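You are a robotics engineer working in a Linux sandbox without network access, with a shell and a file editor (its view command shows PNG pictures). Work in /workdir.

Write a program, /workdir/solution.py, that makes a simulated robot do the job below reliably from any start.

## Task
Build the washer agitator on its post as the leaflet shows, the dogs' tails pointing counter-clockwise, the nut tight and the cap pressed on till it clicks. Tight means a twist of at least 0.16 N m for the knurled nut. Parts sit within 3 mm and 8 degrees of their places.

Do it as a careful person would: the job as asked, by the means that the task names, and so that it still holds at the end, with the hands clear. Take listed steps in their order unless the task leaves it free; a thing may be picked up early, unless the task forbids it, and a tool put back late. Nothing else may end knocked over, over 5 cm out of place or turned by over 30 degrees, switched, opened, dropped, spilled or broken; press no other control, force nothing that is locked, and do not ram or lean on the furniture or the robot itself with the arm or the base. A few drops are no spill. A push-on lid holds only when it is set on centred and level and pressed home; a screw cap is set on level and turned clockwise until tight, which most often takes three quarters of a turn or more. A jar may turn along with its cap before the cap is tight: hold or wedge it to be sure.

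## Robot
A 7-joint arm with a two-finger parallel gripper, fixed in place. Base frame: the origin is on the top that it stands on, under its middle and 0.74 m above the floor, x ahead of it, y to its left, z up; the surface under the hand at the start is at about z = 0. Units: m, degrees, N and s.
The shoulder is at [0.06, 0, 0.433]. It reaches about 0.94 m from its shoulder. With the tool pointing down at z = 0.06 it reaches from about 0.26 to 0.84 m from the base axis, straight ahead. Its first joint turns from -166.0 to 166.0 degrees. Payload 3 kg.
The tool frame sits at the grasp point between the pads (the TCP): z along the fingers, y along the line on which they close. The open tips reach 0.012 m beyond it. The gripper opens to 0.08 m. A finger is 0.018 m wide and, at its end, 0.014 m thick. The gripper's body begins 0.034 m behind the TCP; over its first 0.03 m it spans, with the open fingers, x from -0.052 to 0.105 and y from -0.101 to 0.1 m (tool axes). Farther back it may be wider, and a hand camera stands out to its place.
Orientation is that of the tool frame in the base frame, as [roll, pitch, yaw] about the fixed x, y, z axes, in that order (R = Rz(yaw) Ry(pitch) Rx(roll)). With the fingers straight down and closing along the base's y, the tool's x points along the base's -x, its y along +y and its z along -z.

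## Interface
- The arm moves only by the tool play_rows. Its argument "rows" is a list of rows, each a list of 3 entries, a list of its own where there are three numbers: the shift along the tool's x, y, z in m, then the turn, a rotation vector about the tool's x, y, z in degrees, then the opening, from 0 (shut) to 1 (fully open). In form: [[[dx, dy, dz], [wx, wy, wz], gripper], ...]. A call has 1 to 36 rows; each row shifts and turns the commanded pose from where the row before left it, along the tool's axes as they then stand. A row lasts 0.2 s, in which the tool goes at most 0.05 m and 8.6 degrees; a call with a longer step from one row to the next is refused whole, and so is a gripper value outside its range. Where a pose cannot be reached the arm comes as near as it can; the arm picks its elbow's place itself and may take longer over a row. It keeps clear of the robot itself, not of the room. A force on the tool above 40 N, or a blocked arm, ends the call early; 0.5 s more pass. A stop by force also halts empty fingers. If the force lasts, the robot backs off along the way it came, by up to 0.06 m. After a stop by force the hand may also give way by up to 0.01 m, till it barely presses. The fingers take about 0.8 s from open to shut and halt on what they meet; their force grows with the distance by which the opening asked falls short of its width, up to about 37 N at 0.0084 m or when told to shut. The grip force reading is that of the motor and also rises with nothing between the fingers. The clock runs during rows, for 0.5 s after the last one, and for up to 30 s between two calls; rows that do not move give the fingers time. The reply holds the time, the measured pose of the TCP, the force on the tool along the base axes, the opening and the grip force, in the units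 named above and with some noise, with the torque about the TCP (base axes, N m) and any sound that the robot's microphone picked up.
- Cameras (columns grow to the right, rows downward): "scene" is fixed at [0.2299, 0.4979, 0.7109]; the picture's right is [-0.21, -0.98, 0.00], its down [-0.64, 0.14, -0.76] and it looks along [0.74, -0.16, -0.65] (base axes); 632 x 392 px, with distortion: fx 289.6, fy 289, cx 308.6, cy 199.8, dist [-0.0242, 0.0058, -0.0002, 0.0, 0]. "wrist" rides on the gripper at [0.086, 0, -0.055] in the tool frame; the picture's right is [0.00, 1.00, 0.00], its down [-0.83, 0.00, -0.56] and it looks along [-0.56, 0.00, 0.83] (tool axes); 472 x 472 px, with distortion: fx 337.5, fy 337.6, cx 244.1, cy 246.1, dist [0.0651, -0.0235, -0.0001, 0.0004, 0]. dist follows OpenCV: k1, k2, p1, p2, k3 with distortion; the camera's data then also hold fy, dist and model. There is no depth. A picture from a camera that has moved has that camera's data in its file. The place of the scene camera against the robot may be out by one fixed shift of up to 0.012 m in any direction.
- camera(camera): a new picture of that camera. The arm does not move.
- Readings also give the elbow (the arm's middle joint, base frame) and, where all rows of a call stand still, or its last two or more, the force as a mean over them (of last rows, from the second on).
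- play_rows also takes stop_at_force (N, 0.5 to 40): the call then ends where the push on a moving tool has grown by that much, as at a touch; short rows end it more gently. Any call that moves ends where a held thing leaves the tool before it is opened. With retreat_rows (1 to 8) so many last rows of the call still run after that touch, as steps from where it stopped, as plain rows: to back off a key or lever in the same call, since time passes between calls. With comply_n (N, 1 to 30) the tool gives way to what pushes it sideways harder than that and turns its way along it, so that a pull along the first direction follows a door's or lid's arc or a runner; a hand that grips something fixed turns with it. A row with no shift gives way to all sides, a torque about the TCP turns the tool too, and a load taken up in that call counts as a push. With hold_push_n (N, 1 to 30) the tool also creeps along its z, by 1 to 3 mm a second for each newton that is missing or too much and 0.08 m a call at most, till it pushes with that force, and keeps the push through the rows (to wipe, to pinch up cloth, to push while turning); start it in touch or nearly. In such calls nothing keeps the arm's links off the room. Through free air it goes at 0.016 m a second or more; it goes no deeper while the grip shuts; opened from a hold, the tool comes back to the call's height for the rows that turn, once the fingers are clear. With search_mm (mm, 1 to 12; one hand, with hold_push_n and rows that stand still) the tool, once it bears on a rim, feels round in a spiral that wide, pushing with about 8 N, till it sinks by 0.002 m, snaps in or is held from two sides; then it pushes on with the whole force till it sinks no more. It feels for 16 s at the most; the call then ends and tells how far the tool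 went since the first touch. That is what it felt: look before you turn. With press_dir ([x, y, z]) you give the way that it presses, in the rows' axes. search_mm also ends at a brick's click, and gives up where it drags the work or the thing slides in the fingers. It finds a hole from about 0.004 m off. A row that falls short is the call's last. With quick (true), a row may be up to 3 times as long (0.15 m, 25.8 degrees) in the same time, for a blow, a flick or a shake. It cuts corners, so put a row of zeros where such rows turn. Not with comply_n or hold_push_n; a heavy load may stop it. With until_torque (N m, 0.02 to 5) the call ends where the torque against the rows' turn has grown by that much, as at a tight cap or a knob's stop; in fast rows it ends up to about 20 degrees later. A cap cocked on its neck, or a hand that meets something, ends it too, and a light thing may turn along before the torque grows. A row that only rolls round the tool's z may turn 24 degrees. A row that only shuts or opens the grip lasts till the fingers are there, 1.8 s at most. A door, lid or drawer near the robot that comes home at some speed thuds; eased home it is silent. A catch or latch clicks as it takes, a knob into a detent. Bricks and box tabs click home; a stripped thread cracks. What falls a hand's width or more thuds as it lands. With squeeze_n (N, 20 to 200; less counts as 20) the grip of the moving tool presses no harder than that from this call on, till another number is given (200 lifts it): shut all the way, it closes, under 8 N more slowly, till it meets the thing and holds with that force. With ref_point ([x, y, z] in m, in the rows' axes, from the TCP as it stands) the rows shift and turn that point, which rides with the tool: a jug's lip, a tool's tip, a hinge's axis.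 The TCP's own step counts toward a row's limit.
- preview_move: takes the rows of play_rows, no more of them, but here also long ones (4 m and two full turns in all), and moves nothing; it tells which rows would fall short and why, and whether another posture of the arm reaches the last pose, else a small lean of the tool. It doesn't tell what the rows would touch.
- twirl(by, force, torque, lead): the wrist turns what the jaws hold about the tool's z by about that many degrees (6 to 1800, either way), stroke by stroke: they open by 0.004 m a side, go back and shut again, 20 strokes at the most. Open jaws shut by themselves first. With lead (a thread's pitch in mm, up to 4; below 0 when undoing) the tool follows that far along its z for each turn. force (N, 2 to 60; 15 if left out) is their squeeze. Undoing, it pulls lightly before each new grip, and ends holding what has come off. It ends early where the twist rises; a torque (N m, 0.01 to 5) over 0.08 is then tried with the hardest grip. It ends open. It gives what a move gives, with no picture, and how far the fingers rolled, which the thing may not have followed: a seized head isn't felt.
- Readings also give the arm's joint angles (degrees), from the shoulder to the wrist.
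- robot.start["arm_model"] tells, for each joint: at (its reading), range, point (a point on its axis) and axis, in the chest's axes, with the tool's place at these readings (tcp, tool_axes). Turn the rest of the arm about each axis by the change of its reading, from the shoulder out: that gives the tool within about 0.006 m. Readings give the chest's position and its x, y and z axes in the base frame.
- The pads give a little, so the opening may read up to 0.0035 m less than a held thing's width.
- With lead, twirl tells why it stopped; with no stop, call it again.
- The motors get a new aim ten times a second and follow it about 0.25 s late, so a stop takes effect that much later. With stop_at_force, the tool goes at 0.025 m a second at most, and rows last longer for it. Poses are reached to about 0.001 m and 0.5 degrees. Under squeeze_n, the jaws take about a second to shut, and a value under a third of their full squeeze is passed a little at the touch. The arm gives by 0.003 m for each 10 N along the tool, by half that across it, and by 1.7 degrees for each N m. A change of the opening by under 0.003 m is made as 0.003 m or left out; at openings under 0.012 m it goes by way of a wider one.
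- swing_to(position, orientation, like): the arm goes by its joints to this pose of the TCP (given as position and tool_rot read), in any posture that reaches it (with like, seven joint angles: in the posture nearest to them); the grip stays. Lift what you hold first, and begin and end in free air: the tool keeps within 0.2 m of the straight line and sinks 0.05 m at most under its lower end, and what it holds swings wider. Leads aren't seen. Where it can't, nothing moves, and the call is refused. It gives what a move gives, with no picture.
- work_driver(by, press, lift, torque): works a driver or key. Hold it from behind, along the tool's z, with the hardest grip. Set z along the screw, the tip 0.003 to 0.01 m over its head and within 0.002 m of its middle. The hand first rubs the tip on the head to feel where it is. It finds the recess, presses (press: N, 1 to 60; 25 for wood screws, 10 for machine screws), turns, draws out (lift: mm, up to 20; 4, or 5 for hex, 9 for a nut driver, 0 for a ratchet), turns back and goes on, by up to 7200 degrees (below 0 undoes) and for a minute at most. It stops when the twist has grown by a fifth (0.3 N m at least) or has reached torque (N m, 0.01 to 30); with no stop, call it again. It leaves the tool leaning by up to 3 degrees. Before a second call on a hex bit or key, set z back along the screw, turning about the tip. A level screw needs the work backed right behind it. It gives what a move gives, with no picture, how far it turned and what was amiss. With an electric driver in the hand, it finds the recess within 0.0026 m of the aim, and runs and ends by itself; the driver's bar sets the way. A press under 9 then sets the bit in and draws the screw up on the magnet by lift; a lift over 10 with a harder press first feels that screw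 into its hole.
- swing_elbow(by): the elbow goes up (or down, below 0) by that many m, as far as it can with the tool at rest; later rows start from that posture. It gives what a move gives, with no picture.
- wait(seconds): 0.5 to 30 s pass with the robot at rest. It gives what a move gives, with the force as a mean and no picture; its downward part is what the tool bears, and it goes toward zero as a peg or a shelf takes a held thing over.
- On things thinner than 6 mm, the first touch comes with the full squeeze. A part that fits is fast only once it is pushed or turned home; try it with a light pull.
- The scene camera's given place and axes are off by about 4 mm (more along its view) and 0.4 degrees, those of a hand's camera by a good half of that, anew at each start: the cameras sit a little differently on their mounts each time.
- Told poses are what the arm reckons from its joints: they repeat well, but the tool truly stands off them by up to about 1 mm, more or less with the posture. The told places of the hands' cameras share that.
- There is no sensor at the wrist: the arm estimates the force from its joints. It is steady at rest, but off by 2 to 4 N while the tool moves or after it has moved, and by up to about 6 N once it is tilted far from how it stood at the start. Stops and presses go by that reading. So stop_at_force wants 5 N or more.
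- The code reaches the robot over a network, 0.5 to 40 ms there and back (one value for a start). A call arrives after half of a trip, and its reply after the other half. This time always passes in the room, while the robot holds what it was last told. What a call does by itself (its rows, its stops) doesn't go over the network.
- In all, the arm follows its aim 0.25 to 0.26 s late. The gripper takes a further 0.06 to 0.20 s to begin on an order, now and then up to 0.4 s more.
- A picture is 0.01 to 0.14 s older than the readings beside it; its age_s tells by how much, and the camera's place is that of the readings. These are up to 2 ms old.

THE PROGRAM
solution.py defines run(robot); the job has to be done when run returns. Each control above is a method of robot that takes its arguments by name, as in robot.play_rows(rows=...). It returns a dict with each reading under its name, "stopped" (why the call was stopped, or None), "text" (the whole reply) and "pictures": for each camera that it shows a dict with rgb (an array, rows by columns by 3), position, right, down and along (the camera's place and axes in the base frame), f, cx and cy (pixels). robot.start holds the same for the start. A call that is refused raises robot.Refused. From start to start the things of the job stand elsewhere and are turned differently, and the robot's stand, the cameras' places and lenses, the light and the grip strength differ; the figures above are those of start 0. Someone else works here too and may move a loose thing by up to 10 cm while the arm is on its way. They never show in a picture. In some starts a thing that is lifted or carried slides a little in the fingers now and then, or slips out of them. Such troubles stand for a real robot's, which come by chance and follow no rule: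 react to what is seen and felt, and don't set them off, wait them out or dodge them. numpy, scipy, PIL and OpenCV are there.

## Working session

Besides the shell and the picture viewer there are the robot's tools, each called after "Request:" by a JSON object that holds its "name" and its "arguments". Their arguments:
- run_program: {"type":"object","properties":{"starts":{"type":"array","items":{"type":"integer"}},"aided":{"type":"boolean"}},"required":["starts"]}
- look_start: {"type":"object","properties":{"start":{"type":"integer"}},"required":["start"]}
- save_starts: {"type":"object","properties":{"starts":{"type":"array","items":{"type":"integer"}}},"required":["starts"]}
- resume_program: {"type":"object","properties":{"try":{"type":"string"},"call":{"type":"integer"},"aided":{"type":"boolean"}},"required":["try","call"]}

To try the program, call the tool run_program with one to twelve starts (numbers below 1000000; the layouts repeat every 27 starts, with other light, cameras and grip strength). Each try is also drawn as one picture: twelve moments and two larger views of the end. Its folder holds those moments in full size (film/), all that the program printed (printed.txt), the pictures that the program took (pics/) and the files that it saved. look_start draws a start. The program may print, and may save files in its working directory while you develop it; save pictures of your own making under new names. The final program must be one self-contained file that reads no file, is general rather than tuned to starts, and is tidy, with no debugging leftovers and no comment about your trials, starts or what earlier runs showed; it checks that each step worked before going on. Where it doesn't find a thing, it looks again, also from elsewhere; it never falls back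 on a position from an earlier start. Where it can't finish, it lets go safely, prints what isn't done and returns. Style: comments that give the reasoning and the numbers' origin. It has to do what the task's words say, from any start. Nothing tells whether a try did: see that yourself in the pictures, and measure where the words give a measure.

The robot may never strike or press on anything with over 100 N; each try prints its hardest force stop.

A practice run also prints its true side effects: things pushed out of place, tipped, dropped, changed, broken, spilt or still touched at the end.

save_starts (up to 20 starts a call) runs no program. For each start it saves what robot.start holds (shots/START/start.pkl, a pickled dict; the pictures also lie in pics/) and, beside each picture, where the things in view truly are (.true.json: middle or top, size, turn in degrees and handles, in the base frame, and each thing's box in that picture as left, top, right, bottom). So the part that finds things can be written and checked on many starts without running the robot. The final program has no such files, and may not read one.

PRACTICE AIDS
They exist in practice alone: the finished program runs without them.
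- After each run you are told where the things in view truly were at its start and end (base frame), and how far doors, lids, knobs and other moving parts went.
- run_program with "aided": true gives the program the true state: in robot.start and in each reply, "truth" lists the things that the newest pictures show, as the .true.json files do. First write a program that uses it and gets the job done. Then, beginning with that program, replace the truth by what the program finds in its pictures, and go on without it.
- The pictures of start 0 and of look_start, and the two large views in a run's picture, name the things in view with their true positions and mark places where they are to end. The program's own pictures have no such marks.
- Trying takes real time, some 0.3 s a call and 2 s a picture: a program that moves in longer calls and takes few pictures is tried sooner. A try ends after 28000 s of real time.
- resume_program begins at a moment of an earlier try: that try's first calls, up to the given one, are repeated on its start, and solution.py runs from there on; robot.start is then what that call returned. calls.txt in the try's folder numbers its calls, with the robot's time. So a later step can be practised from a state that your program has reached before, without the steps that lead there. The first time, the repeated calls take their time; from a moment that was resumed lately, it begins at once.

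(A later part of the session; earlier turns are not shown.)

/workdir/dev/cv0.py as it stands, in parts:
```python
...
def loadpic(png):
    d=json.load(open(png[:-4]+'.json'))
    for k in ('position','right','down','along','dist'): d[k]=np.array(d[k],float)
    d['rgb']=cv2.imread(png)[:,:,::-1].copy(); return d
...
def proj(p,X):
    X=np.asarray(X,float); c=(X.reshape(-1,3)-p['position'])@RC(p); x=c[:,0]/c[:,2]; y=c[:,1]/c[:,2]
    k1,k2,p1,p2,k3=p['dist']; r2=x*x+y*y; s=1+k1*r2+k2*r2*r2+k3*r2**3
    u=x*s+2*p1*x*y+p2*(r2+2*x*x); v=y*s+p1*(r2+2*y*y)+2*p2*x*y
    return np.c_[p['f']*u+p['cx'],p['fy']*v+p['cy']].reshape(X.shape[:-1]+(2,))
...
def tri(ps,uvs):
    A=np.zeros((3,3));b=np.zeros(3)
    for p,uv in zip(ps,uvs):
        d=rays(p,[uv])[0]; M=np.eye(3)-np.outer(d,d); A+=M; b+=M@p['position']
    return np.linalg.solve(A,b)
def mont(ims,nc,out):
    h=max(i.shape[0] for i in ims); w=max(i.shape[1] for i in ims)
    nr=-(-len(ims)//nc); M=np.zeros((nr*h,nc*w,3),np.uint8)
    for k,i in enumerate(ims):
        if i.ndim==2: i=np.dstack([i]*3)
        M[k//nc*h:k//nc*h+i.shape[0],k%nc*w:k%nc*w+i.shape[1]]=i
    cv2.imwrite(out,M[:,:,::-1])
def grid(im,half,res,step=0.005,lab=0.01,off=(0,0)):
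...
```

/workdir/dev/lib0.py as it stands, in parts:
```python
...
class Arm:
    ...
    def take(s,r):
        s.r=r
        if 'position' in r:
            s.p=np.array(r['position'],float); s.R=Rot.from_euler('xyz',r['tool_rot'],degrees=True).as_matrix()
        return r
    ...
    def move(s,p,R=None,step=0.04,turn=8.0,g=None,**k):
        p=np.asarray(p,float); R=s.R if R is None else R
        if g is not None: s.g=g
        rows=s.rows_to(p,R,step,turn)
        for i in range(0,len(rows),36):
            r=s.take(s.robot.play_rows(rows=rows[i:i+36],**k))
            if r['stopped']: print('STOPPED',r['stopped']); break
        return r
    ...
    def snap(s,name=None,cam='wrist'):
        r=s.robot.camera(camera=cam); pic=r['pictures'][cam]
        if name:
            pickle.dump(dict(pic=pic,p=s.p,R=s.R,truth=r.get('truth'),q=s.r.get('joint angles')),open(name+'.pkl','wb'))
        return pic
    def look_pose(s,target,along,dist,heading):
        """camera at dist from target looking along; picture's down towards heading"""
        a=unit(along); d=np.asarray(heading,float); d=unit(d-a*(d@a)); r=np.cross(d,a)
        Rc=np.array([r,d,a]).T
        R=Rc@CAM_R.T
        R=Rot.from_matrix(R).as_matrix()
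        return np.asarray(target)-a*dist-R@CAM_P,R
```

Request:
{"name": "run_program", "arguments": {"starts": [13]}}

```text
start 13: the program ran to its end; ended at 23 s after 16 calls; force stops 0; side effects: none; picture: runs/008_start13/film.png
truly, at the start (base frame, m): bearing ring middle [0.783, 0.082, 0.005], turned 82.0 degrees; ratchet cam middle [0.637, 0.079, 0.017], turned -59.0 degrees; ratchet dog middle [0.488, 0.182, 0.006], turned -67.0 degrees; ratchet dog middle [0.789, -0.001, 0.006], turned 124.0 degrees; ratchet dog middle [0.733, 0.196, 0.006], turned 37.0 degrees; ratchet dog middle [0.772, -0.119, 0.006], turned -128.0 degrees; dog keeper middle [0.648, -0.062, 0.008], turned -48.0 degrees; spiral auger middle [0.3, 0.05, 0.041], turned -78.0 degrees; knurled nut middle [0.319, -0.126, 0.01], turned -50.0 degrees; agitator cap middle [0.173, 0.098, 0.016], turned 67.0 degrees; leaflet middle [0.417, -0.352, 0.133], turned -170.0 degrees
truly, at the end (base frame, m): bearing ring middle [0.783, 0.082, 0.005], turned 82.0 degrees; ratchet cam middle [0.637, 0.079, 0.017], turned -59.0 degrees; ratchet dog middle [0.488, 0.182, 0.006], turned -67.0 degrees; ratchet dog middle [0.789, -0.001, 0.006], turned 124.0 degrees; ratchet dog middle [0.733, 0.196, 0.006], turned 37.0 degrees; ratchet dog middle [0.772, -0.119, 0.006], turned -128.0 degrees; dog keeper middle [0.648, -0.062, 0.008], turned -48.0 degrees; spiral auger middle [0.3, 0.05, 0.041], turned -78.0 degrees; knurled nut middle [0.319, -0.126, 0.01], turned -50.0 degrees; agitator cap middle [0.173, 0.098, 0.016], turned 67.0 degrees
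[0.399  0.4889 0.5523]
[3.7, -2.0, -3.9, 97.0, 52.8, 115.4, -112.9] 3.0
[-17.5, 28.8, 10.6, 58.3, 48.3, 153.8, -122.5] 4.9
[-53.0, -36.5, -9.1, 174.6, -142.4, -11.6, -57.0] 10.6
[-14.0, -36.0, -7.2, 174.2, -142.3, -12.0, -56.3] 12.4
[26.9, -36.0, -7.8, 174.0, -143.7, -11.8, -54.7] 14.3
[ 0.3543 -0.247   0.5336]
[-40.5, -16.3, 0.5, 118.6, 0.1, 100.5, -0.3] 18.5
[0.4442 0.     0.5336]
[-2.1, -16.1, 1.8, 118.4, 0.4, 100.8, -0.6] 20.5
[0.3543 0.247  0.5336]
[38.7, -16.1, 1.1, 118.4, 0.3, 100.7, -0.3] 22.6
```

```bash
cd /workdir/dev; python3 -c "
from cv0 import *
d=sorted(glob.glob('../runs/*'))[-1]
f=sorted(glob.glob(d+'/pics/*wrist.png'))[1:]
mont([loadpic(x)['rgb'] for x in f],4,'../tmp/m.png')"
```

```text
(no output)
```

View /workdir/tmp/m.png

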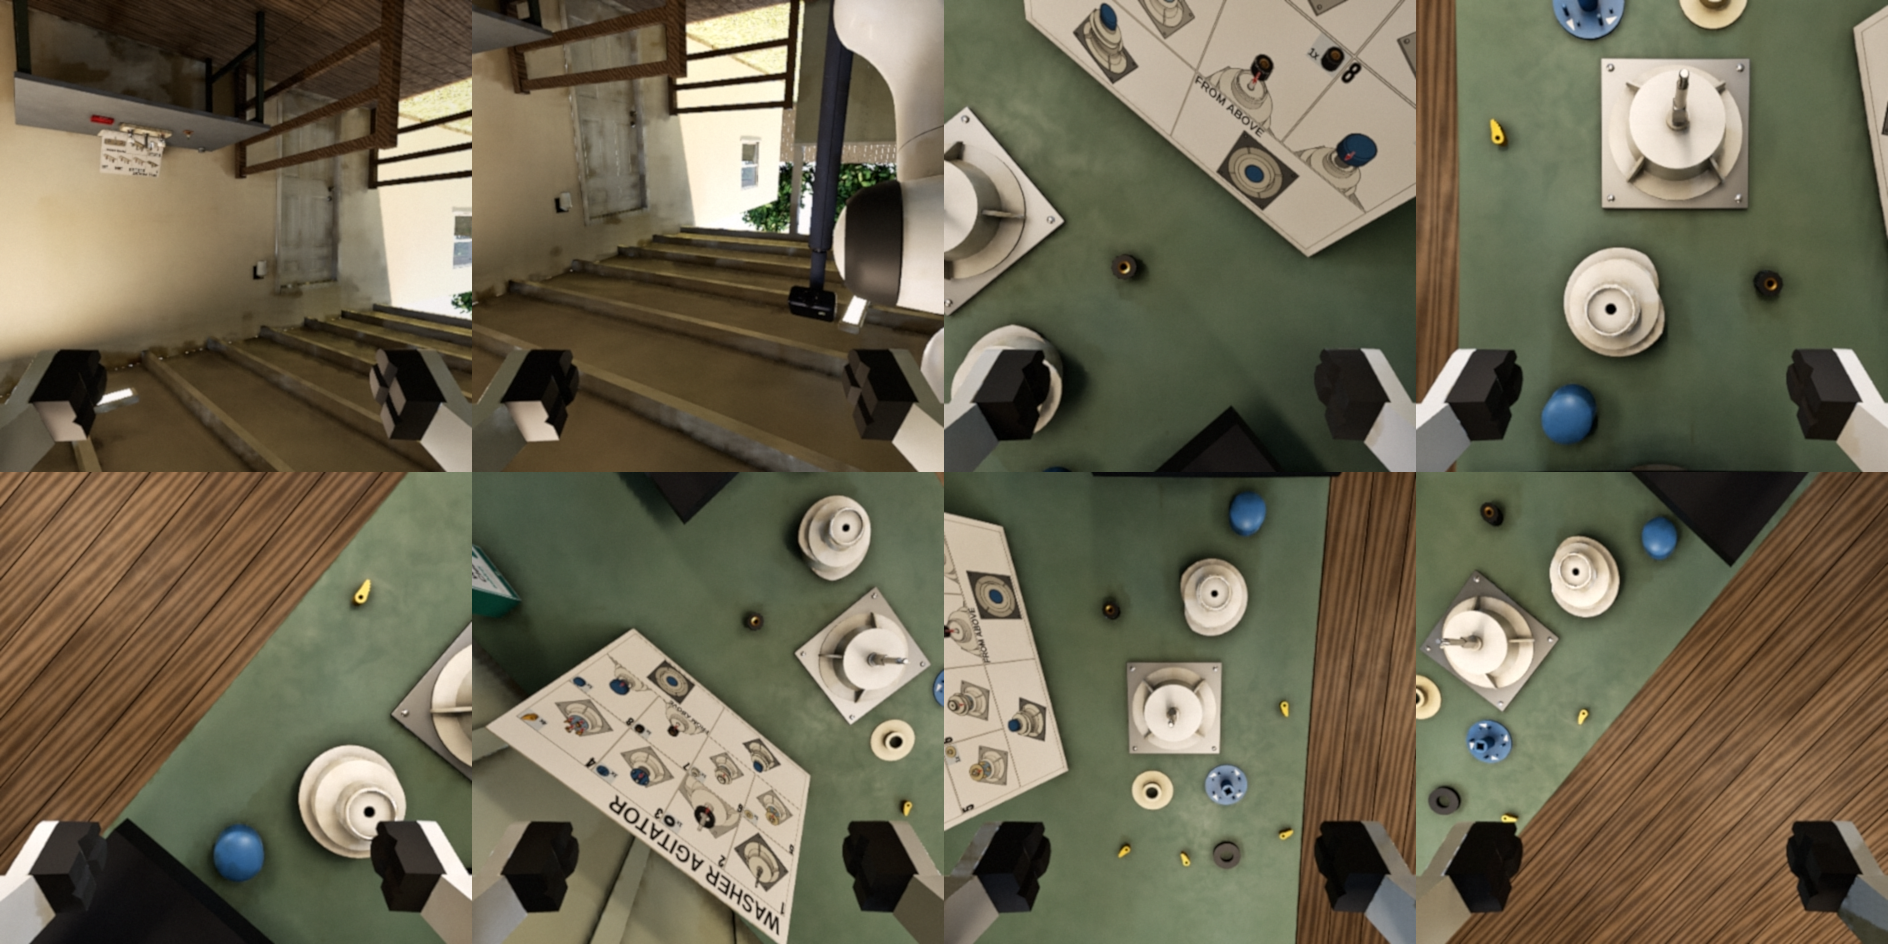

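```bash
cd /workdir; cat > dev/e6.py <<'EOF'
def run(robot):
    a=Arm(robot)
    s=1 if a.r['joint angles'][0]>0 else -1
    a.move([a.p[0],a.p[1],0.43])
    for az in (70*s,35*s,0,-35*s,-70*s):
        h=np.array([np.cos(np.radians(az)),np.sin(np.radians(az)),0])
        p,R=a.look_pose(np.array([0.06,0,0])+0.42*h,0.2*h+[0,0,-1],0.63,h)
        a.take(robot.swing_to(position=list(map(float,p)),orientation=Rot.from_matrix(R).as_euler('xyz',degrees=True).tolist(),like=[az,-20,0,121,0,101,0]))
        a.take(robot.wait(seconds=0.5))
        a.snap(f's{az}')
EOF
cat dev/lib0.py dev/e6.py > solution.py; cd dev;  python3 -c "
from cv0 import *
f=sorted(glob.glob('../runs/008_start13/pics/*wrist.png'))[1:]
P=[loadpic(x) for x in f]
print(tri([P[2],P[5]],[(287,407),(213,51)]), tri([P[4],P[7]],[(127,347),(315,94)]))"
```

```text
[ 0.14216474 -0.12657515  0.06335913] [0.15682782 0.21244916 0.10208925]
```

Request:
{"name": "run_program", "arguments": {"starts": [0,1,2,3,4,5,6,7,8,9,10,11], "aided": true}}

```text
start 0: the program ran to its end; ended at 15 s after 16 calls; force stops 1, the hardest at 44 N; side effects: none; picture: runs/009_start0/film.png
truly, at the start (base frame, m): bearing ring middle [0.416, 0.257, 0.005], turned -115.0 degrees; ratchet cam middle [0.765, 0.195, 0.017], turned -174.0 degrees; ratchet dog middle [0.671, 0.251, 0.006], turned -178.0 degrees; ratchet dog middle [0.853, 0.09, 0.006], turned -122.0 degrees; ratchet dog middle [0.64, -0.045, 0.006], turned -23.0 degrees; ratchet dog middle [0.749, 0.001, 0.006], turned -150.0 degrees; dog keeper middle [0.704, 0.087, 0.008], turned 168.0 degrees; spiral auger middle [0.498, -0.009, 0.041], turned -81.0 degrees; knurled nut middle [0.403, 0.127, 0.01], turned 107.0 degrees; agitator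 cap middle [0.583, 0.281, 0.016], turned -100.0 degrees; leaflet middle [0.562, -0.231, 0.133], turned -178.0 degrees
truly, at the end (base frame, m): bearing ring middle [0.416, 0.257, 0.005], turned -115.0 degrees; ratchet cam middle [0.765, 0.195, 0.017], turned -174.0 degrees; ratchet dog middle [0.671, 0.251, 0.006], turned -178.0 degrees; ratchet dog middle [0.853, 0.09, 0.006], turned -122.0 degrees; ratchet dog middle [0.64, -0.045, 0.006], turned -23.0 degrees; ratchet dog middle [0.749, 0.001, 0.006], turned -150.0 degrees; dog keeper middle [0.704, 0.087, 0.008], turned 168.0 degrees; spiral auger middle [0.498, -0.009, 0.041], turned -81.0 degrees; knurled nut middle [0.403, 0.127, 0.01], turned 107.0 degrees; agitator cap middle [0.583, 0.281, 0.016], turned -100.0 degrees

start 1: the program ran to its end; ended at 15 s after 16 calls; force stops 0; side effects: none; picture: runs/009_start1/film.png
truly, at the start (base frame, m): bearing ring middle [0.779, 0.159, 0.005], turned 9.0 degrees; ratchet cam middle [0.505, 0.199, 0.017], turned -9.0 degrees; ratchet dog middle [0.887, 0.116, 0.006], turned 137.0 degrees; ratchet dog middle [0.728, 0.096, 0.006], turned -177.0 degrees; ratchet dog middle [0.831, 0.047, 0.006], turned 39.0 degrees; ratchet dog middle [0.725, -0.052, 0.006], turned -120.0 degrees; dog keeper middle [0.597, -0.145, 0.008], turned 66.0 degrees; spiral auger middle [0.378, 0.007, 0.041], turned -111.0 degrees; knurled nut middle [0.696, 0.0, 0.01], turned 126.0 degrees; agitator cap middle [0.38, 0.219, 0.016], turned -161.0 degrees; leaflet middle [0.565, -0.328, 0.133], turned -178.0 degrees
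truly, at the end (base frame, m): bearing ring middle [0.779, 0.159, 0.005], turned 9.0 degrees; ratchet cam middle [0.505, 0.199, 0.017], turned -9.0 degrees; ratchet dog middle [0.887, 0.116, 0.006], turned 137.0 degrees; ratchet dog middle [0.728, 0.096, 0.006], turned -177.0 degrees; ratchet dog middle [0.831, 0.047, 0.006], turned 39.0 degrees; ratchet dog middle [0.725, -0.052, 0.006], turned -120.0 degrees; dog keeper middle [0.597, -0.145, 0.008], turned 66.0 degrees; spiral auger middle [0.378, 0.007, 0.041], turned -111.0 degrees; knurled nut middle [0.696, 0.0, 0.01], turned 126.0 degrees; agitator cap middle [0.38, 0.219, 0.016], turned -161.0 degrees

start 2: the program ran to its end; ended at 16 s after 16 calls; force stops 0; side effects: none; picture: runs/009_start2/film.png
truly, at the start (base frame, m): bearing ring middle [0.703, 0.193, 0.005], turned -116.0 degrees; ratchet cam middle [0.379, 0.115, 0.017], turned 87.0 degrees; ratchet dog middle [0.312, 0.204, 0.006], turned 0.0 degrees; ratchet dog middle [0.219, 0.26, 0.006], turned -136.0 degrees; ratchet dog middle [0.514, -0.007, 0.006], turned -149.0 degrees; ratchet dog middle [0.431, 0.012, 0.006], turned -72.0 degrees; dog keeper middle [0.409, 0.385, 0.008], turned 126.0 degrees; spiral auger middle [0.639, 0.306, 0.041], turned -152.0 degrees; knurled nut middle [0.581, 0.454, 0.01], turned -136.0 degrees; agitator cap middle [0.822, 0.373, 0.016], turned 143.0 degrees
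truly, at the end (base frame, m): bearing ring middle [0.703, 0.193, 0.005], turned -116.0 degrees; ratchet cam middle [0.379, 0.115, 0.017], turned 87.0 degrees; ratchet dog middle [0.312, 0.204, 0.006], turned 0.0 degrees; ratchet dog middle [0.219, 0.26, 0.006], turned -136.0 degrees; ratchet dog middle [0.514, -0.007, 0.006], turned -149.0 degrees; ratchet dog middle [0.431, 0.012, 0.006], turned -72.0 degrees; dog keeper middle [0.409, 0.385, 0.008], turned 126.0 degrees; spiral auger middle [0.639, 0.306, 0.041], turned -152.0 degrees; knurled nut middle [0.581, 0.454, 0.01], turned -136.0 degrees; agitator cap middle [0.822, 0.373, 0.016], turned 143.0 degrees

start 3: the program ran to its end; ended at 15 s after 16 calls; force stops 0; side effects: none; picture: runs/009_start3/film.png
truly, at the start (base frame, m): bearing ring middle [0.342, 0.364, 0.005], turned 123.0 degrees; ratchet cam middle [0.486, 0.446, 0.017], turned -85.0 degrees; ratchet dog middle [0.245, 0.246, 0.006], turned 22.0 degrees; ratchet dog middle [0.641, 0.558, 0.006], turned -72.0 degrees; ratchet dog middle [0.622, 0.611, 0.006], turned -157.0 degrees; ratchet dog middle [0.402, 0.403, 0.006], turned -123.0 degrees; dog keeper middle [0.743, 0.288, 0.008], turned -177.0 degrees; spiral auger middle [0.309, 0.13, 0.041], turned -19.0 degrees; knurled nut middle [0.298, 0.312, 0.01], turned -110.0 degrees; agitator cap middle [0.202, 0.288, 0.016], turned -132.0 degrees
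truly, at the end (base frame, m): bearing ring middle [0.342, 0.364, 0.005], turned 123.0 degrees; ratchet cam middle [0.486, 0.446, 0.017], turned -85.0 degrees; ratchet dog middle [0.245, 0.246, 0.006], turned 22.0 degrees; ratchet dog middle [0.641, 0.558, 0.006], turned -72.0 degrees; ratchet dog middle [0.622, 0.611, 0.006], turned -157.0 degrees; ratchet dog middle [0.402, 0.403, 0.006], turned -123.0 degrees; dog keeper middle [0.743, 0.288, 0.008], turned -177.0 degrees; spiral auger middle [0.309, 0.13, 0.041], turned -19.0 degrees; knurled nut middle [0.298, 0.312, 0.01], turned -110.0 degrees; agitator cap middle [0.202, 0.288, 0.016], turned -132.0 degrees

start 4: the program ran to its end; ended at 15 s after 16 calls; force stops 0; side effects: none; picture: runs/009_start4/film.png
truly, at the start (base frame, m): bearing ring middle [0.61, 0.167, 0.005], turned 75.0 degrees; ratchet cam middle [0.874, 0.034, 0.017], turned -94.0 degrees; ratchet dog middle [0.667, 0.185, 0.006], turned -166.0 degrees; ratchet dog middle [0.661, -0.034, 0.006], turned 19.0 degrees; ratchet dog middle [0.733, 0.241, 0.006], turned 70.0 degrees; ratchet dog middle [0.813, 0.148, 0.006], turned 62.0 degrees; dog keeper middle [0.739, 0.069, 0.008], turned 31.0 degrees; spiral auger middle [0.328, -0.021, 0.041], turned -90.0 degrees; knurled nut middle [0.375, 0.233, 0.01], turned -26.0 degrees; agitator cap middle [0.482, 0.193, 0.016], turned 79.0 degrees
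truly, at the end (base frame, m): bearing ring middle [0.61, 0.167, 0.005], turned 75.0 degrees; ratchet cam middle [0.874, 0.034, 0.017], turned -94.0 degrees; ratchet dog middle [0.667, 0.185, 0.006], turned -166.0 degrees; ratchet dog middle [0.661, -0.034, 0.006], turned 19.0 degrees; ratchet dog middle [0.733, 0.241, 0.006], turned 70.0 degrees; ratchet dog middle [0.813, 0.148, 0.006], turned 62.0 degrees; dog keeper middle [0.739, 0.069, 0.008], turned 31.0 degrees; spiral auger middle [0.328, -0.021, 0.041], turned -90.0 degrees; knurled nut middle [0.375, 0.233, 0.01], turned -26.0 degrees; agitator cap middle [0.482, 0.193, 0.016], turned 79.0 degrees

start 5: the program ran to its end; ended at 15 s after 16 calls; force stops 2, the hardest at 50 N; side effects: none; picture: runs/009_start5/film.png
truly, at the start (base frame, m): bearing ring middle [0.303, -0.128, 0.005], turned 56.0 degrees; ratchet cam middle [0.462, -0.456, 0.017], turned 57.0 degrees; ratchet dog middle [0.045, -0.275, 0.006], turned 128.0 degrees; ratchet dog middle [0.146, -0.319, 0.006], turned -120.0 degrees; ratchet dog middle [0.228, -0.434, 0.006], turned 76.0 degrees; ratchet dog middle [0.247, -0.372, 0.006], turned 46.0 degrees; dog keeper middle [0.336, -0.291, 0.008], turned 102.0 degrees; spiral auger middle [0.717, -0.279, 0.041], turned -35.0 degrees; knurled nut middle [0.579, -0.408, 0.01], turned -73.0 degrees; agitator cap middle [0.724, -0.45, 0.016], turned 167.0 degrees; leaflet middle [0.606, 0.047, 0.133], turned -3.0 degrees
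truly, at the end (base frame, m): bearing ring middle [0.303, -0.128, 0.005], turned 56.0 degrees; ratchet cam middle [0.462, -0.456, 0.017], turned 57.0 degrees; ratchet dog middle [0.045, -0.275, 0.006], turned 128.0 degrees; ratchet dog middle [0.146, -0.319, 0.006], turned -120.0 degrees; ratchet dog middle [0.228, -0.434, 0.006], turned 76.0 degrees; ratchet dog middle [0.247, -0.372, 0.006], turned 46.0 degrees; dog keeper middle [0.336, -0.291, 0.008], turned 102.0 degrees; spiral auger middle [0.717, -0.279, 0.041], turned -35.0 degrees; knurled nut middle [0.579, -0.408, 0.01], turned -73.0 degrees; agitator cap middle [0.724, -0.45, 0.016], turned 167.0 degrees

start 6: the program ran to its end; ended at 15 s after 16 calls; force stops 0; side effects: none; picture: runs/009_start6/film.png
truly, at the start (base frame, m): bearing ring middle [0.735, -0.353, 0.005], turned -93.0 degrees; ratchet cam middle [0.601, -0.288, 0.017], turned 42.0 degrees; ratchet dog middle [0.619, -0.601, 0.006], turned -66.0 degrees; ratchet dog middle [0.581, -0.398, 0.006], turned -160.0 degrees; ratchet dog middle [0.522, -0.233, 0.006], turned -139.0 degrees; ratchet dog middle [0.492, -0.459, 0.006], turned -82.0 degrees; dog keeper middle [0.63, -0.466, 0.008], turned 54.0 degrees; spiral auger middle [0.295, -0.238, 0.041], turned 37.0 degrees; knurled nut middle [0.437, -0.123, 0.01], turned 105.0 degrees; agitator cap middle [0.369, -0.083, 0.016], turned 15.0 degrees
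truly, at the end (base frame, m): bearing ring middle [0.735, -0.353, 0.005], turned -93.0 degrees; ratchet cam middle [0.601, -0.288, 0.017], turned 42.0 degrees; ratchet dog middle [0.619, -0.601, 0.006], turned -66.0 degrees; ratchet dog middle [0.581, -0.398, 0.006], turned -160.0 degrees; ratchet dog middle [0.522, -0.233, 0.006], turned -139.0 degrees; ratchet dog middle [0.492, -0.459, 0.006], turned -82.0 degrees; dog keeper middle [0.63, -0.466, 0.008], turned 54.0 degrees; spiral auger middle [0.295, -0.238, 0.041], turned 37.0 degrees; knurled nut middle [0.437, -0.123, 0.01], turned 105.0 degrees; agitator cap middle [0.369, -0.083, 0.016], turned 15.0 degrees

start 7: the program ran to its end; ended at 15 s after 16 calls; force stops 0; side effects: none; picture: runs/009_start7/film.png
truly, at the start (base frame, m): bearing ring middle [0.377, 0.156, 0.005], turned 81.0 degrees; ratchet cam middle [0.617, 0.027, 0.017], turned 21.0 degrees; ratchet dog middle [0.625, -0.104, 0.006], turned -145.0 degrees; ratchet dog middle [0.439, 0.187, 0.006], turned -9.0 degrees; ratchet dog middle [0.883, -0.064, 0.006], turned 36.0 degrees; ratchet dog middle [0.698, 0.076, 0.006], turned -169.0 degrees; dog keeper middle [0.784, 0.084, 0.008], turned -151.0 degrees; spiral auger middle [0.473, -0.152, 0.041], turned 177.0 degrees; knurled nut middle [0.343, 0.069, 0.01], turned -137.0 degrees; agitator cap middle [0.259, -0.015, 0.016], turned -29.0 degrees; leaflet middle [0.552, -0.349, 0.133], turned 175.0 degrees
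truly, at the end (base frame, m): bearing ring middle [0.377, 0.156, 0.005], turned 81.0 degrees; ratchet cam middle [0.617, 0.027, 0.017], turned 21.0 degrees; ratchet dog middle [0.439, 0.187, 0.006], turned -9.0 degrees; ratchet dog middle [0.883, -0.064, 0.006], turned 36.0 degrees; ratchet dog middle [0.698, 0.076, 0.006], turned -169.0 degrees; dog keeper middle [0.784, 0.084, 0.008], turned -151.0 degrees; spiral auger middle [0.473, -0.152, 0.041], turned 177.0 degrees; knurled nut middle [0.343, 0.069, 0.01], turned -137.0 degrees; agitator cap middle [0.259, -0.015, 0.016], turned -29.0 degrees

start 8: the program ran to its end; ended at 13 s after 16 calls; force stops 2, the hardest at 40 N; side effects: none; picture: runs/009_start8/film.png
truly, at the start (base frame, m): bearing ring middle [0.345, 0.326, 0.005], turned -139.0 degrees; ratchet cam middle [0.345, 0.77, 0.017], turned -80.0 degrees; ratchet dog middle [0.422, 0.697, 0.006], turned 174.0 degrees; ratchet dog middle [0.304, 0.588, 0.006], turned -147.0 degrees; ratchet dog middle [0.385, 0.462, 0.006], turned 59.0 degrees; ratchet dog middle [0.269, 0.621, 0.006], turned -162.0 degrees; dog keeper middle [0.489, 0.487, 0.008], turned -38.0 degrees; spiral auger middle [0.05, 0.305, 0.041], turned -47.0 degrees; knurled nut middle [0.013, 0.435, 0.01], turned 33.0 degrees; agitator cap middle [0.102, 0.473, 0.016], turned -83.0 degrees; leaflet middle [0.439, 0.177, 0.133], turned -132.0 degrees
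truly, at the end (base frame, m): bearing ring middle [0.345, 0.326, 0.005], turned -139.0 degrees; ratchet cam middle [0.345, 0.77, 0.017], turned -80.0 degrees; ratchet dog middle [0.422, 0.697, 0.006], turned 174.0 degrees; ratchet dog middle [0.304, 0.588, 0.006], turned -147.0 degrees; ratchet dog middle [0.385, 0.462, 0.006], turned 59.0 degrees; ratchet dog middle [0.269, 0.621, 0.006], turned -162.0 degrees; dog keeper middle [0.489, 0.487, 0.008], turned -38.0 degrees; spiral auger middle [0.05, 0.305, 0.041], turned -47.0 degrees; knurled nut middle [0.013, 0.435, 0.01], turned 33.0 degrees; agitator cap middle [0.102, 0.473, 0.016], turned -83.0 degrees

start 9: the program ran to its end; ended at 16 s after 16 calls; force stops 0; side effects: none; picture: runs/009_start9/film.png
truly, at the start (base frame, m): bearing ring middle [0.534, 0.205, 0.005], turned -126.0 degrees; ratchet cam middle [0.801, 0.076, 0.017], turned -113.0 degrees; ratchet dog middle [0.767, 0.198, 0.006], turned 138.0 degrees; ratchet dog middle [0.892, -0.056, 0.006], turned 51.0 degrees; ratchet dog middle [0.816, -0.045, 0.006], turned -55.0 degrees; ratchet dog middle [0.848, 0.18, 0.006], turned -9.0 degrees; dog keeper middle [0.686, 0.144, 0.008], turned -106.0 degrees; spiral auger middle [0.354, 0.058, 0.041], turned -32.0 degrees; knurled nut middle [0.436, -0.088, 0.01], turned -77.0 degrees; agitator cap middle [0.364, 0.198, 0.016], turned 86.0 degrees; leaflet middle [0.571, -0.28, 0.133], turned 179.0 degrees
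truly, at the end (base frame, m): bearing ring middle [0.534, 0.205, 0.005], turned -126.0 degrees; ratchet cam middle [0.801, 0.076, 0.017], turned -113.0 degrees; ratchet dog middle [0.767, 0.198, 0.006], turned 138.0 degrees; ratchet dog middle [0.892, -0.056, 0.006], turned 51.0 degrees; ratchet dog middle [0.816, -0.045, 0.006], turned -55.0 degrees; ratchet dog middle [0.848, 0.18, 0.006], turned -9.0 degrees; dog keeper middle [0.686, 0.144, 0.008], turned -106.0 degrees; spiral auger middle [0.354, 0.058, 0.041], turned -32.0 degrees; knurled nut middle [0.436, -0.088, 0.01], turned -77.0 degrees; agitator cap middle [0.364, 0.198, 0.016], turned 86.0 degrees

start 10: the program ran to its end; ended at 15 s after 16 calls; force stops 0; side effects: none; picture: runs/009_start10/film.png
truly, at the start (base frame, m): bearing ring middle [0.436, -0.444, 0.005], turned 121.0 degrees; ratchet cam middle [0.501, -0.107, 0.017], turned 50.0 degrees; ratchet dog middle [0.681, -0.425, 0.006], turned -15.0 degrees; ratchet dog middle [0.638, -0.27, 0.006], turned 31.0 degrees; ratchet dog middle [0.504, -0.397, 0.006], turned -147.0 degrees; ratchet dog middle [0.709, -0.326, 0.006], turned -171.0 degrees; dog keeper middle [0.573, -0.523, 0.008], turned -62.0 degrees; spiral auger middle [0.349, -0.075, 0.041], turned -117.0 degrees; knurled nut middle [0.259, 0.026, 0.01], turned 57.0 degrees; agitator cap middle [0.305, -0.352, 0.016], turned -99.0 degrees
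truly, at the end (base frame, m): bearing ring middle [0.436, -0.444, 0.005], turned 121.0 degrees; ratchet cam middle [0.501, -0.107, 0.017], turned 50.0 degrees; ratchet dog middle [0.681, -0.425, 0.006], turned -15.0 degrees; ratchet dog middle [0.638, -0.27, 0.006], turned 31.0 degrees; ratchet dog middle [0.504, -0.397, 0.006], turned -147.0 degrees; ratchet dog middle [0.709, -0.326, 0.006], turned -171.0 degrees; dog keeper middle [0.573, -0.523, 0.008], turned -62.0 degrees; spiral auger middle [0.349, -0.075, 0.041], turned -117.0 degrees; knurled nut middle [0.259, 0.026, 0.01], turned 57.0 degrees; agitator cap middle [0.305, -0.352, 0.016], turned -99.0 degrees

start 11: the program ran to its end; ended at 14 s after 16 calls; force stops 1, the hardest at 40 N; side effects: none; picture: runs/009_start11/film.png
truly, at the start (base frame, m): bearing ring middle [0.801, 0.208, 0.005], turned -174.0 degrees; ratchet cam middle [0.812, 0.087, 0.017], turned 10.0 degrees; ratchet dog middle [0.732, 0.289, 0.006], turned -131.0 degrees; ratchet dog middle [0.7, 0.147, 0.006], turned -180.0 degrees; ratchet dog middle [0.562, 0.268, 0.006], turned 45.0 degrees; ratchet dog middle [0.664, 0.283, 0.006], turned 96.0 degrees; dog keeper middle [0.587, 0.004, 0.008], turned -165.0 degrees; spiral auger middle [0.362, 0.094, 0.041], turned -177.0 degrees; knurled nut middle [0.274, 0.254, 0.01], turned 58.0 degrees; agitator cap middle [0.353, 0.243, 0.016], turned -93.0 degrees
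truly, at the end (base frame, m): bearing ring middle [0.801, 0.208, 0.005], turned -174.0 degrees; ratchet cam middle [0.812, 0.087, 0.017], turned 10.0 degrees; ratchet dog middle [0.732, 0.289, 0.006], turned -131.0 degrees; ratchet dog middle [0.7, 0.147, 0.006], turned -180.0 degrees; ratchet dog middle [0.562, 0.268, 0.006], turned 45.0 degrees; ratchet dog middle [0.664, 0.283, 0.006], turned 96.0 degrees; dog keeper middle [0.587, 0.004, 0.008], turned -165.0 degrees; spiral auger middle [0.362, 0.094, 0.041], turned -177.0 degrees; knurled nut middle [0.274, 0.254, 0.01], turned 58.0 degrees; agitator cap middle [0.353, 0.243, 0.016], turned -93.0 degrees
```

```bash
cd /workdir/dev; cat ../runs/009_start8/calls.txt | head -20; python3 -c "
from cv0 import *
np.set_printoptions(precision=3,suppress=True)
for s in (0,5,8,11,1):
  for az in (70,35,0,-35,-70):
    d=pickle.load(open(f'../runs/009_start{s}/s{az}.pkl','rb')); print(s,az,d['p'],d['q'])
ims=[cv2.imread(f)[:,:,::-1] for s in (8,) for f in sorted(glob.glob(f'../runs/009_start{s}/film/*'))[::2]]
mont(ims,3,'../tmp/m.png')
"
```

```text
1 1.1 s play_rows
2 3.0 s swing_to
3 4.0 s wait
4 4.0 s camera
5 5.7 s swing_to
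6 6.7 s wait
7 6.7 s camera
8 8.3 s swing_to
9 9.3 s wait
10 9.3 s camera
11 10.3 s swing_to
12 11.3 s wait
13 11.3 s camera
14 12.3 s swing_to
15 13.3 s wait
16 13.3 s camera
0 70 [0.181 0.333 0.533] [67.6, -21.5, 2.0, 123.5, 0.5, 101.0, -0.6]
0 35 [0.351 0.203 0.533] [33.8, -21.3, 1.0, 123.3, 0.2, 101.1, -0.3]
0 0 [ 0.414 -0.     0.533] [0.1, -21.3, -0.1, 123.4, -0.1, 101.1, -0.2]
0 -35 [ 0.35  -0.203  0.533] [-33.9, -21.4, -1.0, 123.4, -0.2, 101.1, 0.3]
0 -70 [ 0.232 -0.308  0.535] [-59.4, -21.9, -1.3, 123.5, -0.1, 101.0, 0.8]
5 70 [0.389 0.133 0.534] [21.7, -21.3, 0.4, 123.3, -0.1, 100.9, -0.9]
5 35 [0.389 0.133 0.534] [21.4, -21.3, 0.8, 123.2, -0.3, 101.1, -0.2]
5 0 [0.414 0.    0.533] [-0.3, -21.4, 0.3, 123.4, 0.0, 101.1, -0.2]
5 -35 [ 0.35  -0.203  0.533] [-34.2, -21.5, -0.6, 123.5, -0.2, 101.0, 0.4]
5 -70 [ 0.181 -0.333  0.534] [-67.6, -21.6, -2.1, 123.4, -0.5, 100.9, 0.7]
8 70 [0.181 0.332 0.533] [67.4, -21.7, 2.2, 123.6, 0.4, 100.8, -0.6]
8 35 [0.35  0.203 0.533] [34.0, -21.5, 0.9, 123.4, 0.2, 100.9, -0.3]
8 0 [ 0.413 -0.     0.534] [-0.2, -21.7, 0.2, 123.6, -0.1, 100.8, 0.1]
8 -35 [ 0.414 -0.004  0.536] [-0.5, -21.7, -0.1, 123.3, -0.1, 101.1, 0.9]
8 -70 [ 0.413 -0.01   0.538] [-1.0, -21.9, -0.3, 123.2, -0.6, 101.2, 1.8]
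11 70 [0.181 0.333 0.534] [67.1, -21.3, 2.5, 123.2, 0.6, 101.3, -0.8]
11 35 [0.351 0.203 0.533] [34.0, -21.3, 0.8, 123.3, 0.3, 101.1, -0.3]
11 0 [ 0.414 -0.001  0.534] [0.1, -21.4, -0.1, 123.3, 0.0, 101.2, -0.1]
11 -35 [ 0.35  -0.203  0.534] [-33.5, -21.5, -1.1, 123.4, -0.4, 101.0, 0.5]
11 -70 [ 0.237 -0.306  0.534] [-58.3, -21.4, -1.7, 123.3, 0.1, 101.3, 1.0]
1 70 [0.181 0.333 0.533] [67.6, -21.6, 2.0, 123.5, 0.6, 100.9, -0.5]
1 35 [0.35  0.203 0.533] [33.6, -21.7, 1.2, 123.6, 0.3, 100.8, -0.2]
1 0 [ 0.414 -0.     0.533] [-0.4, -21.4, 0.3, 123.4, 0.1, 101.0, -0.2]
1 -35 [ 0.35  -0.203  0.533] [-34.3, -21.6, -0.5, 123.6, -0.2, 100.8, 0.2]
1 -70 [ 0.181 -0.333  0.534] [-67.7, -21.5, -1.8, 123.4, -0.6, 100.9, 0.4]
```

View /workdir/tmp/m.png

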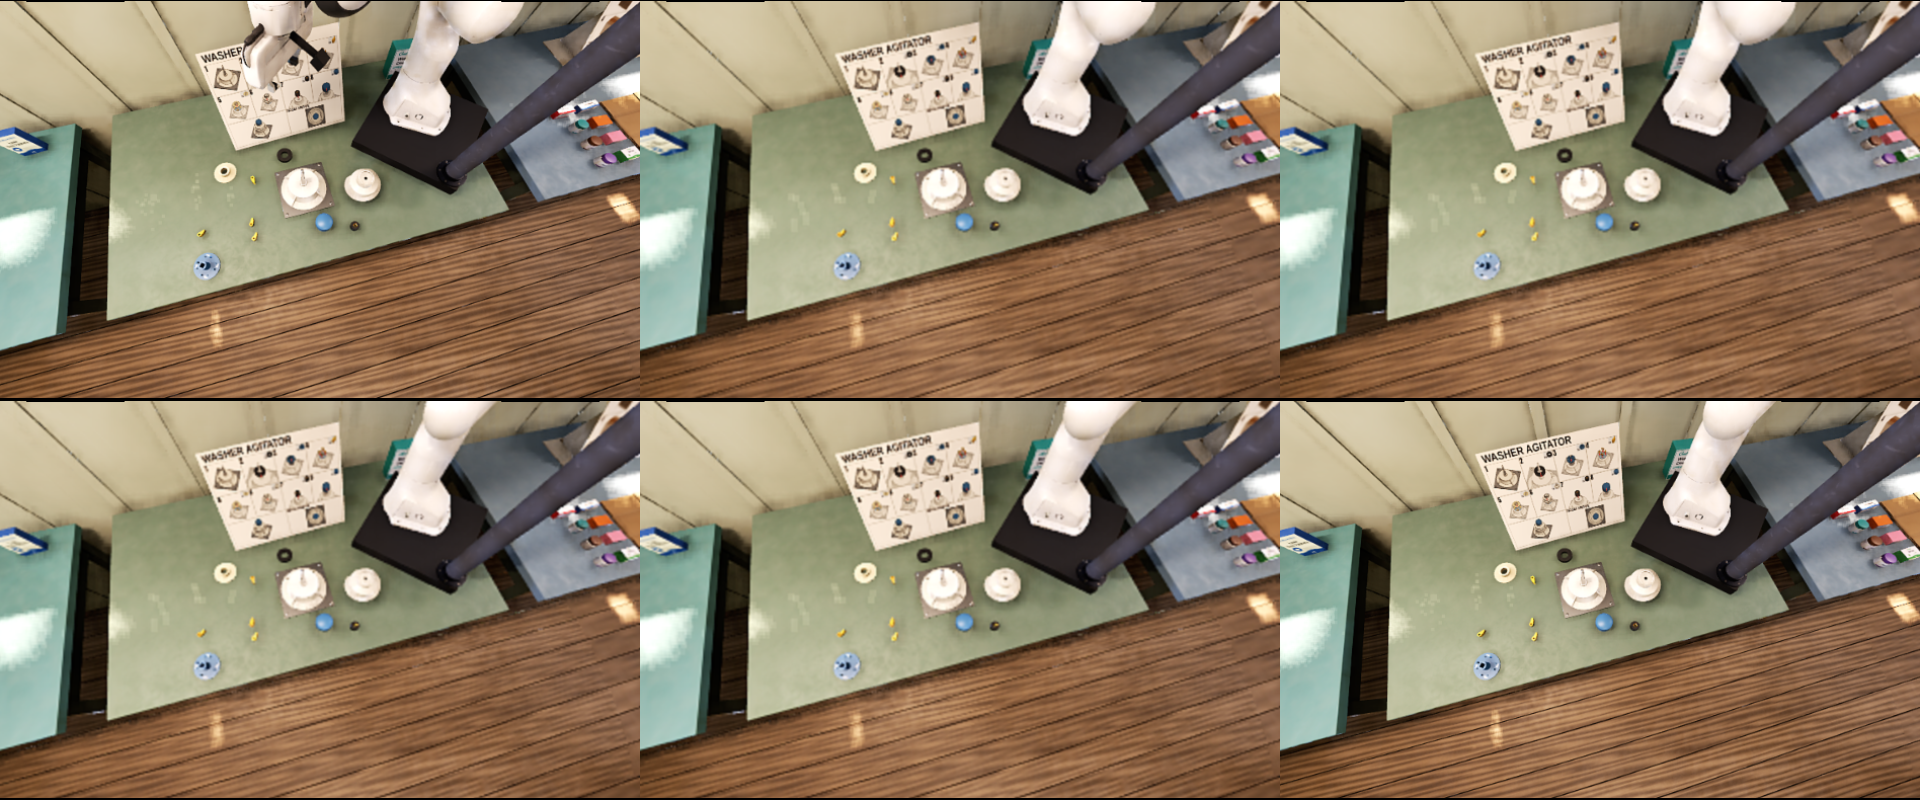

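```bash
cd /workdir/dev; cat > tr.py <<'EOF'
from cv0 import *
def truth(i):
    T={}
    import os
    for j in (i%27,i%27+27):
        if not os.path.exists(f'../shots/{j}'): continue
        for c in ('scene','wrist'):
            for t in json.load(open(f'../shots/{j}/pics/000_{c}.true.json'))['things']:
                n=t['name'].split()[-1]
                if not any(k==n and np.hypot(*(np.array(v[:2])-t['centre'][:2]))<0.005 for k,v in T.get('l',[])): T.setdefault('l',[]).append((n,np.array(t['centre']+[t['yaw']])))
    return T['l']
EOF
python3 -c "
from tr import *
import matplotlib; matplotlib.use('Agg'); import matplotlib.pyplot as plt
fig,ax=plt.subplots(3,4,figsize=(19,13))
col=dict(table='g',ring='k',cam='b',dog='orange',keeper='r',auger='m',nut='gray',cap='c')
for s in range(12):
    T=truth(s); A=ax.flat[s]
    for az in (70,35,0,-35,-70):
        p=pickle.load(open(f'../runs/009_start{s}/s{az}.pkl','rb'))['pic']; im=cv2.GaussianBlur(p['rgb'].astype(np.float32),(0,0),0.7)
        for n,v in T:
            if n=='leaflet': continue
            a=np.arange(8)*np.pi/4; ring=np.c_[np.cos(a),np.sin(a),0*a]
            r,z=dict(ring=(.019,.01),cam=(.02,.004),dog=(.001,.012),keeper=(.028,.003),auger=(.035,.06),nut=(.009,.02),cap=(.015,.03))[n]
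            for nn,X in ((n,ring*r+[v[0],v[1],z]),)+((('table',ring*.045+[v[0],v[1],0]),) if n in('dog','nut') else ()):
                uv=proj(p,X).round().astype(int); ok=(uv>0).all(1)&(uv[:,0]<472)&(uv[:,1]<335)
                c=np.log(im[uv[ok,1],uv[ok,0]]+8)
                A.scatter(c[:,0]-c[:,1],c[:,2]-c[:,1],c=col[nn],s=6)
    A.set_xlim(-1,.5);A.set_ylim(-1.3,.7);A.grid()
plt.tight_layout(); plt.savefig('../tmp/m.png',dpi=80)
"
```

```text
Traceback (most recent call last):
  File "<string>", line 3, in <module>
    import matplotlib; matplotlib.use('Agg'); import matplotlib.pyplot as plt
    ^^^^^^^^^^^^^^^^^
ModuleNotFoundError: No module named 'matplotlib'
```

View /workdir/tmp/m.png

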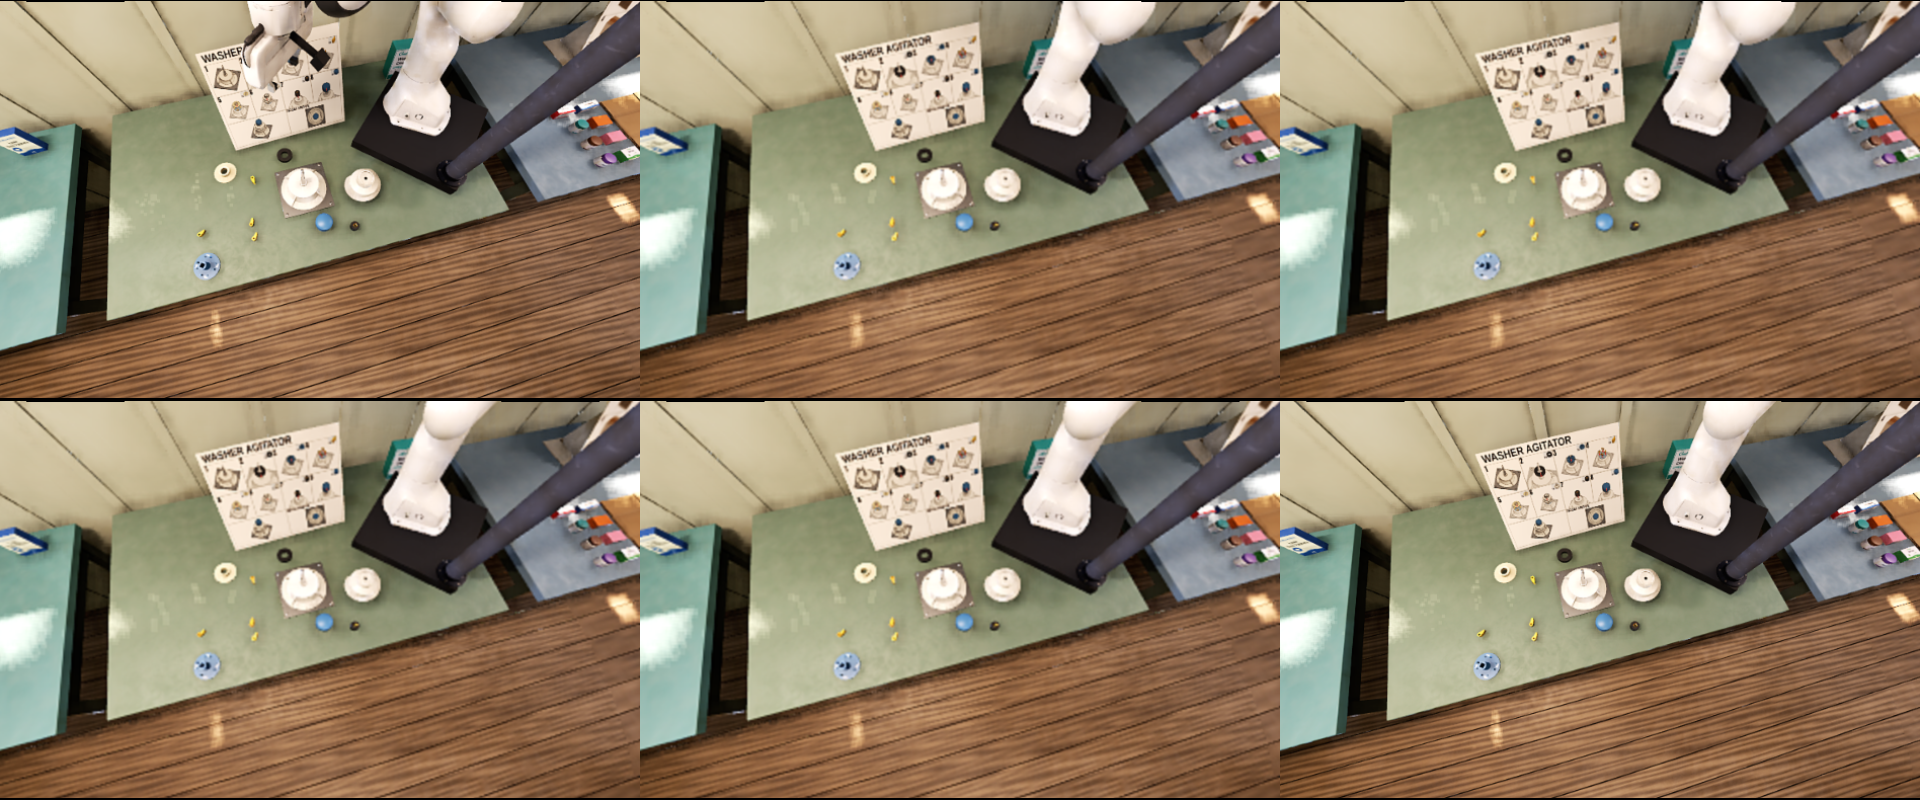

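```bash
cd /workdir/dev; python3 -c "
from tr import *
for s in range(12):
    T=truth(s); D={}
    for az in (70,35,0,-35,-70):
        p=pickle.load(open(f'../runs/009_start{s}/s{az}.pkl','rb'))['pic']; im=cv2.GaussianBlur(p['rgb'].astype(np.float32),(0,0),0.7)
        for n,v in T:
            if n=='leaflet': continue
            a=np.arange(8)*np.pi/4; ring=np.c_[np.cos(a),np.sin(a),0*a]
            r,z=dict(ring=(.019,.01),cam=(.02,.004),dog=(.001,.012),keeper=(.028,.003),auger=(.035,.06),nut=(.009,.02),cap=(.015,.03))[n]
            for nn,X in ((n,ring*r+[v[0],v[1],z]),)+((('table',ring*.045+[v[0],v[1],0]),) if n in('dog','nut') else ()):
                uv=proj(p,X).round().astype(int); ok=(uv>0).all(1)&(uv[:,0]<472)&(uv[:,1]<335)
                D.setdefault(nn,[]).extend(im[uv[ok,1],uv[ok,0]])
    print(s,' '.join(f'{n}{np.median(D[n],0).astype(int)}' for n in ('table','ring','nut','cam','cap','dog','keeper','auger') if len(D[n])))
"
```

```text
0 table[104 111  90] ring[80 71 68] nut[63 55 48] cap[ 82 125 166] dog[198 175  90] keeper[204 188 165] auger[195 186 176]
1 table[159 165 126] nut[132 122  95] cam[153 168 183] cap[106 157 187] dog[221 215 119] keeper[229 215 181] auger[224 216 199]
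2 table[158 161 124] cam[101 137 178] dog[254 241  98] keeper[253 236 189] auger[242 223 202]
3 table[154 152 117] ring[130 110  90] nut[124 113  81] cam[139 161 182] cap[112 155 192] dog[193 179  95] auger[246 226 205]
4 table[169 170 134] ring[167 146 130] nut[128 107  86] cap[124 174 211] dog[240 232 113] keeper[254 253 221] auger[252 239 220]
5 table[143 154 125] ring[88 76 65] nut[69 59 37] cam[ 59  94 133] dog[237 217  91] keeper[232 215 184]
6 table[157 163 140] nut[116 103  82] cam[111 136 174] cap[113 163 212] dog[175 173 130] keeper[254 251 235] auger[242 234 230]
7 table[149 146 114] ring[93 74 66] nut[78 62 51] cam[142 147 173] cap[ 84 129 172] dog[241 221 111] auger[226 211 200]
8 table[146 150 118] ring[124 104  90] nut[64 51 37] cap[ 94 141 180] dog[230 222 109] keeper[235 220 185] auger[214 201 183]
9 table[105 102  77] ring[104  83  71] nut[84 65 48] cap[ 92 118 153] keeper[236 209 174] auger[221 201 182]
10 table[125 137 108] ring[79 72 65] nut[53 45 30] cam[105 131 160] cap[ 78 126 170] dog[225 225 152] auger[227 226 218]
11 table[143 152 115] nut[76 69 47] cap[104 153 194] dog[245 224  98] keeper[253 234 182] auger[251 243 220]
```

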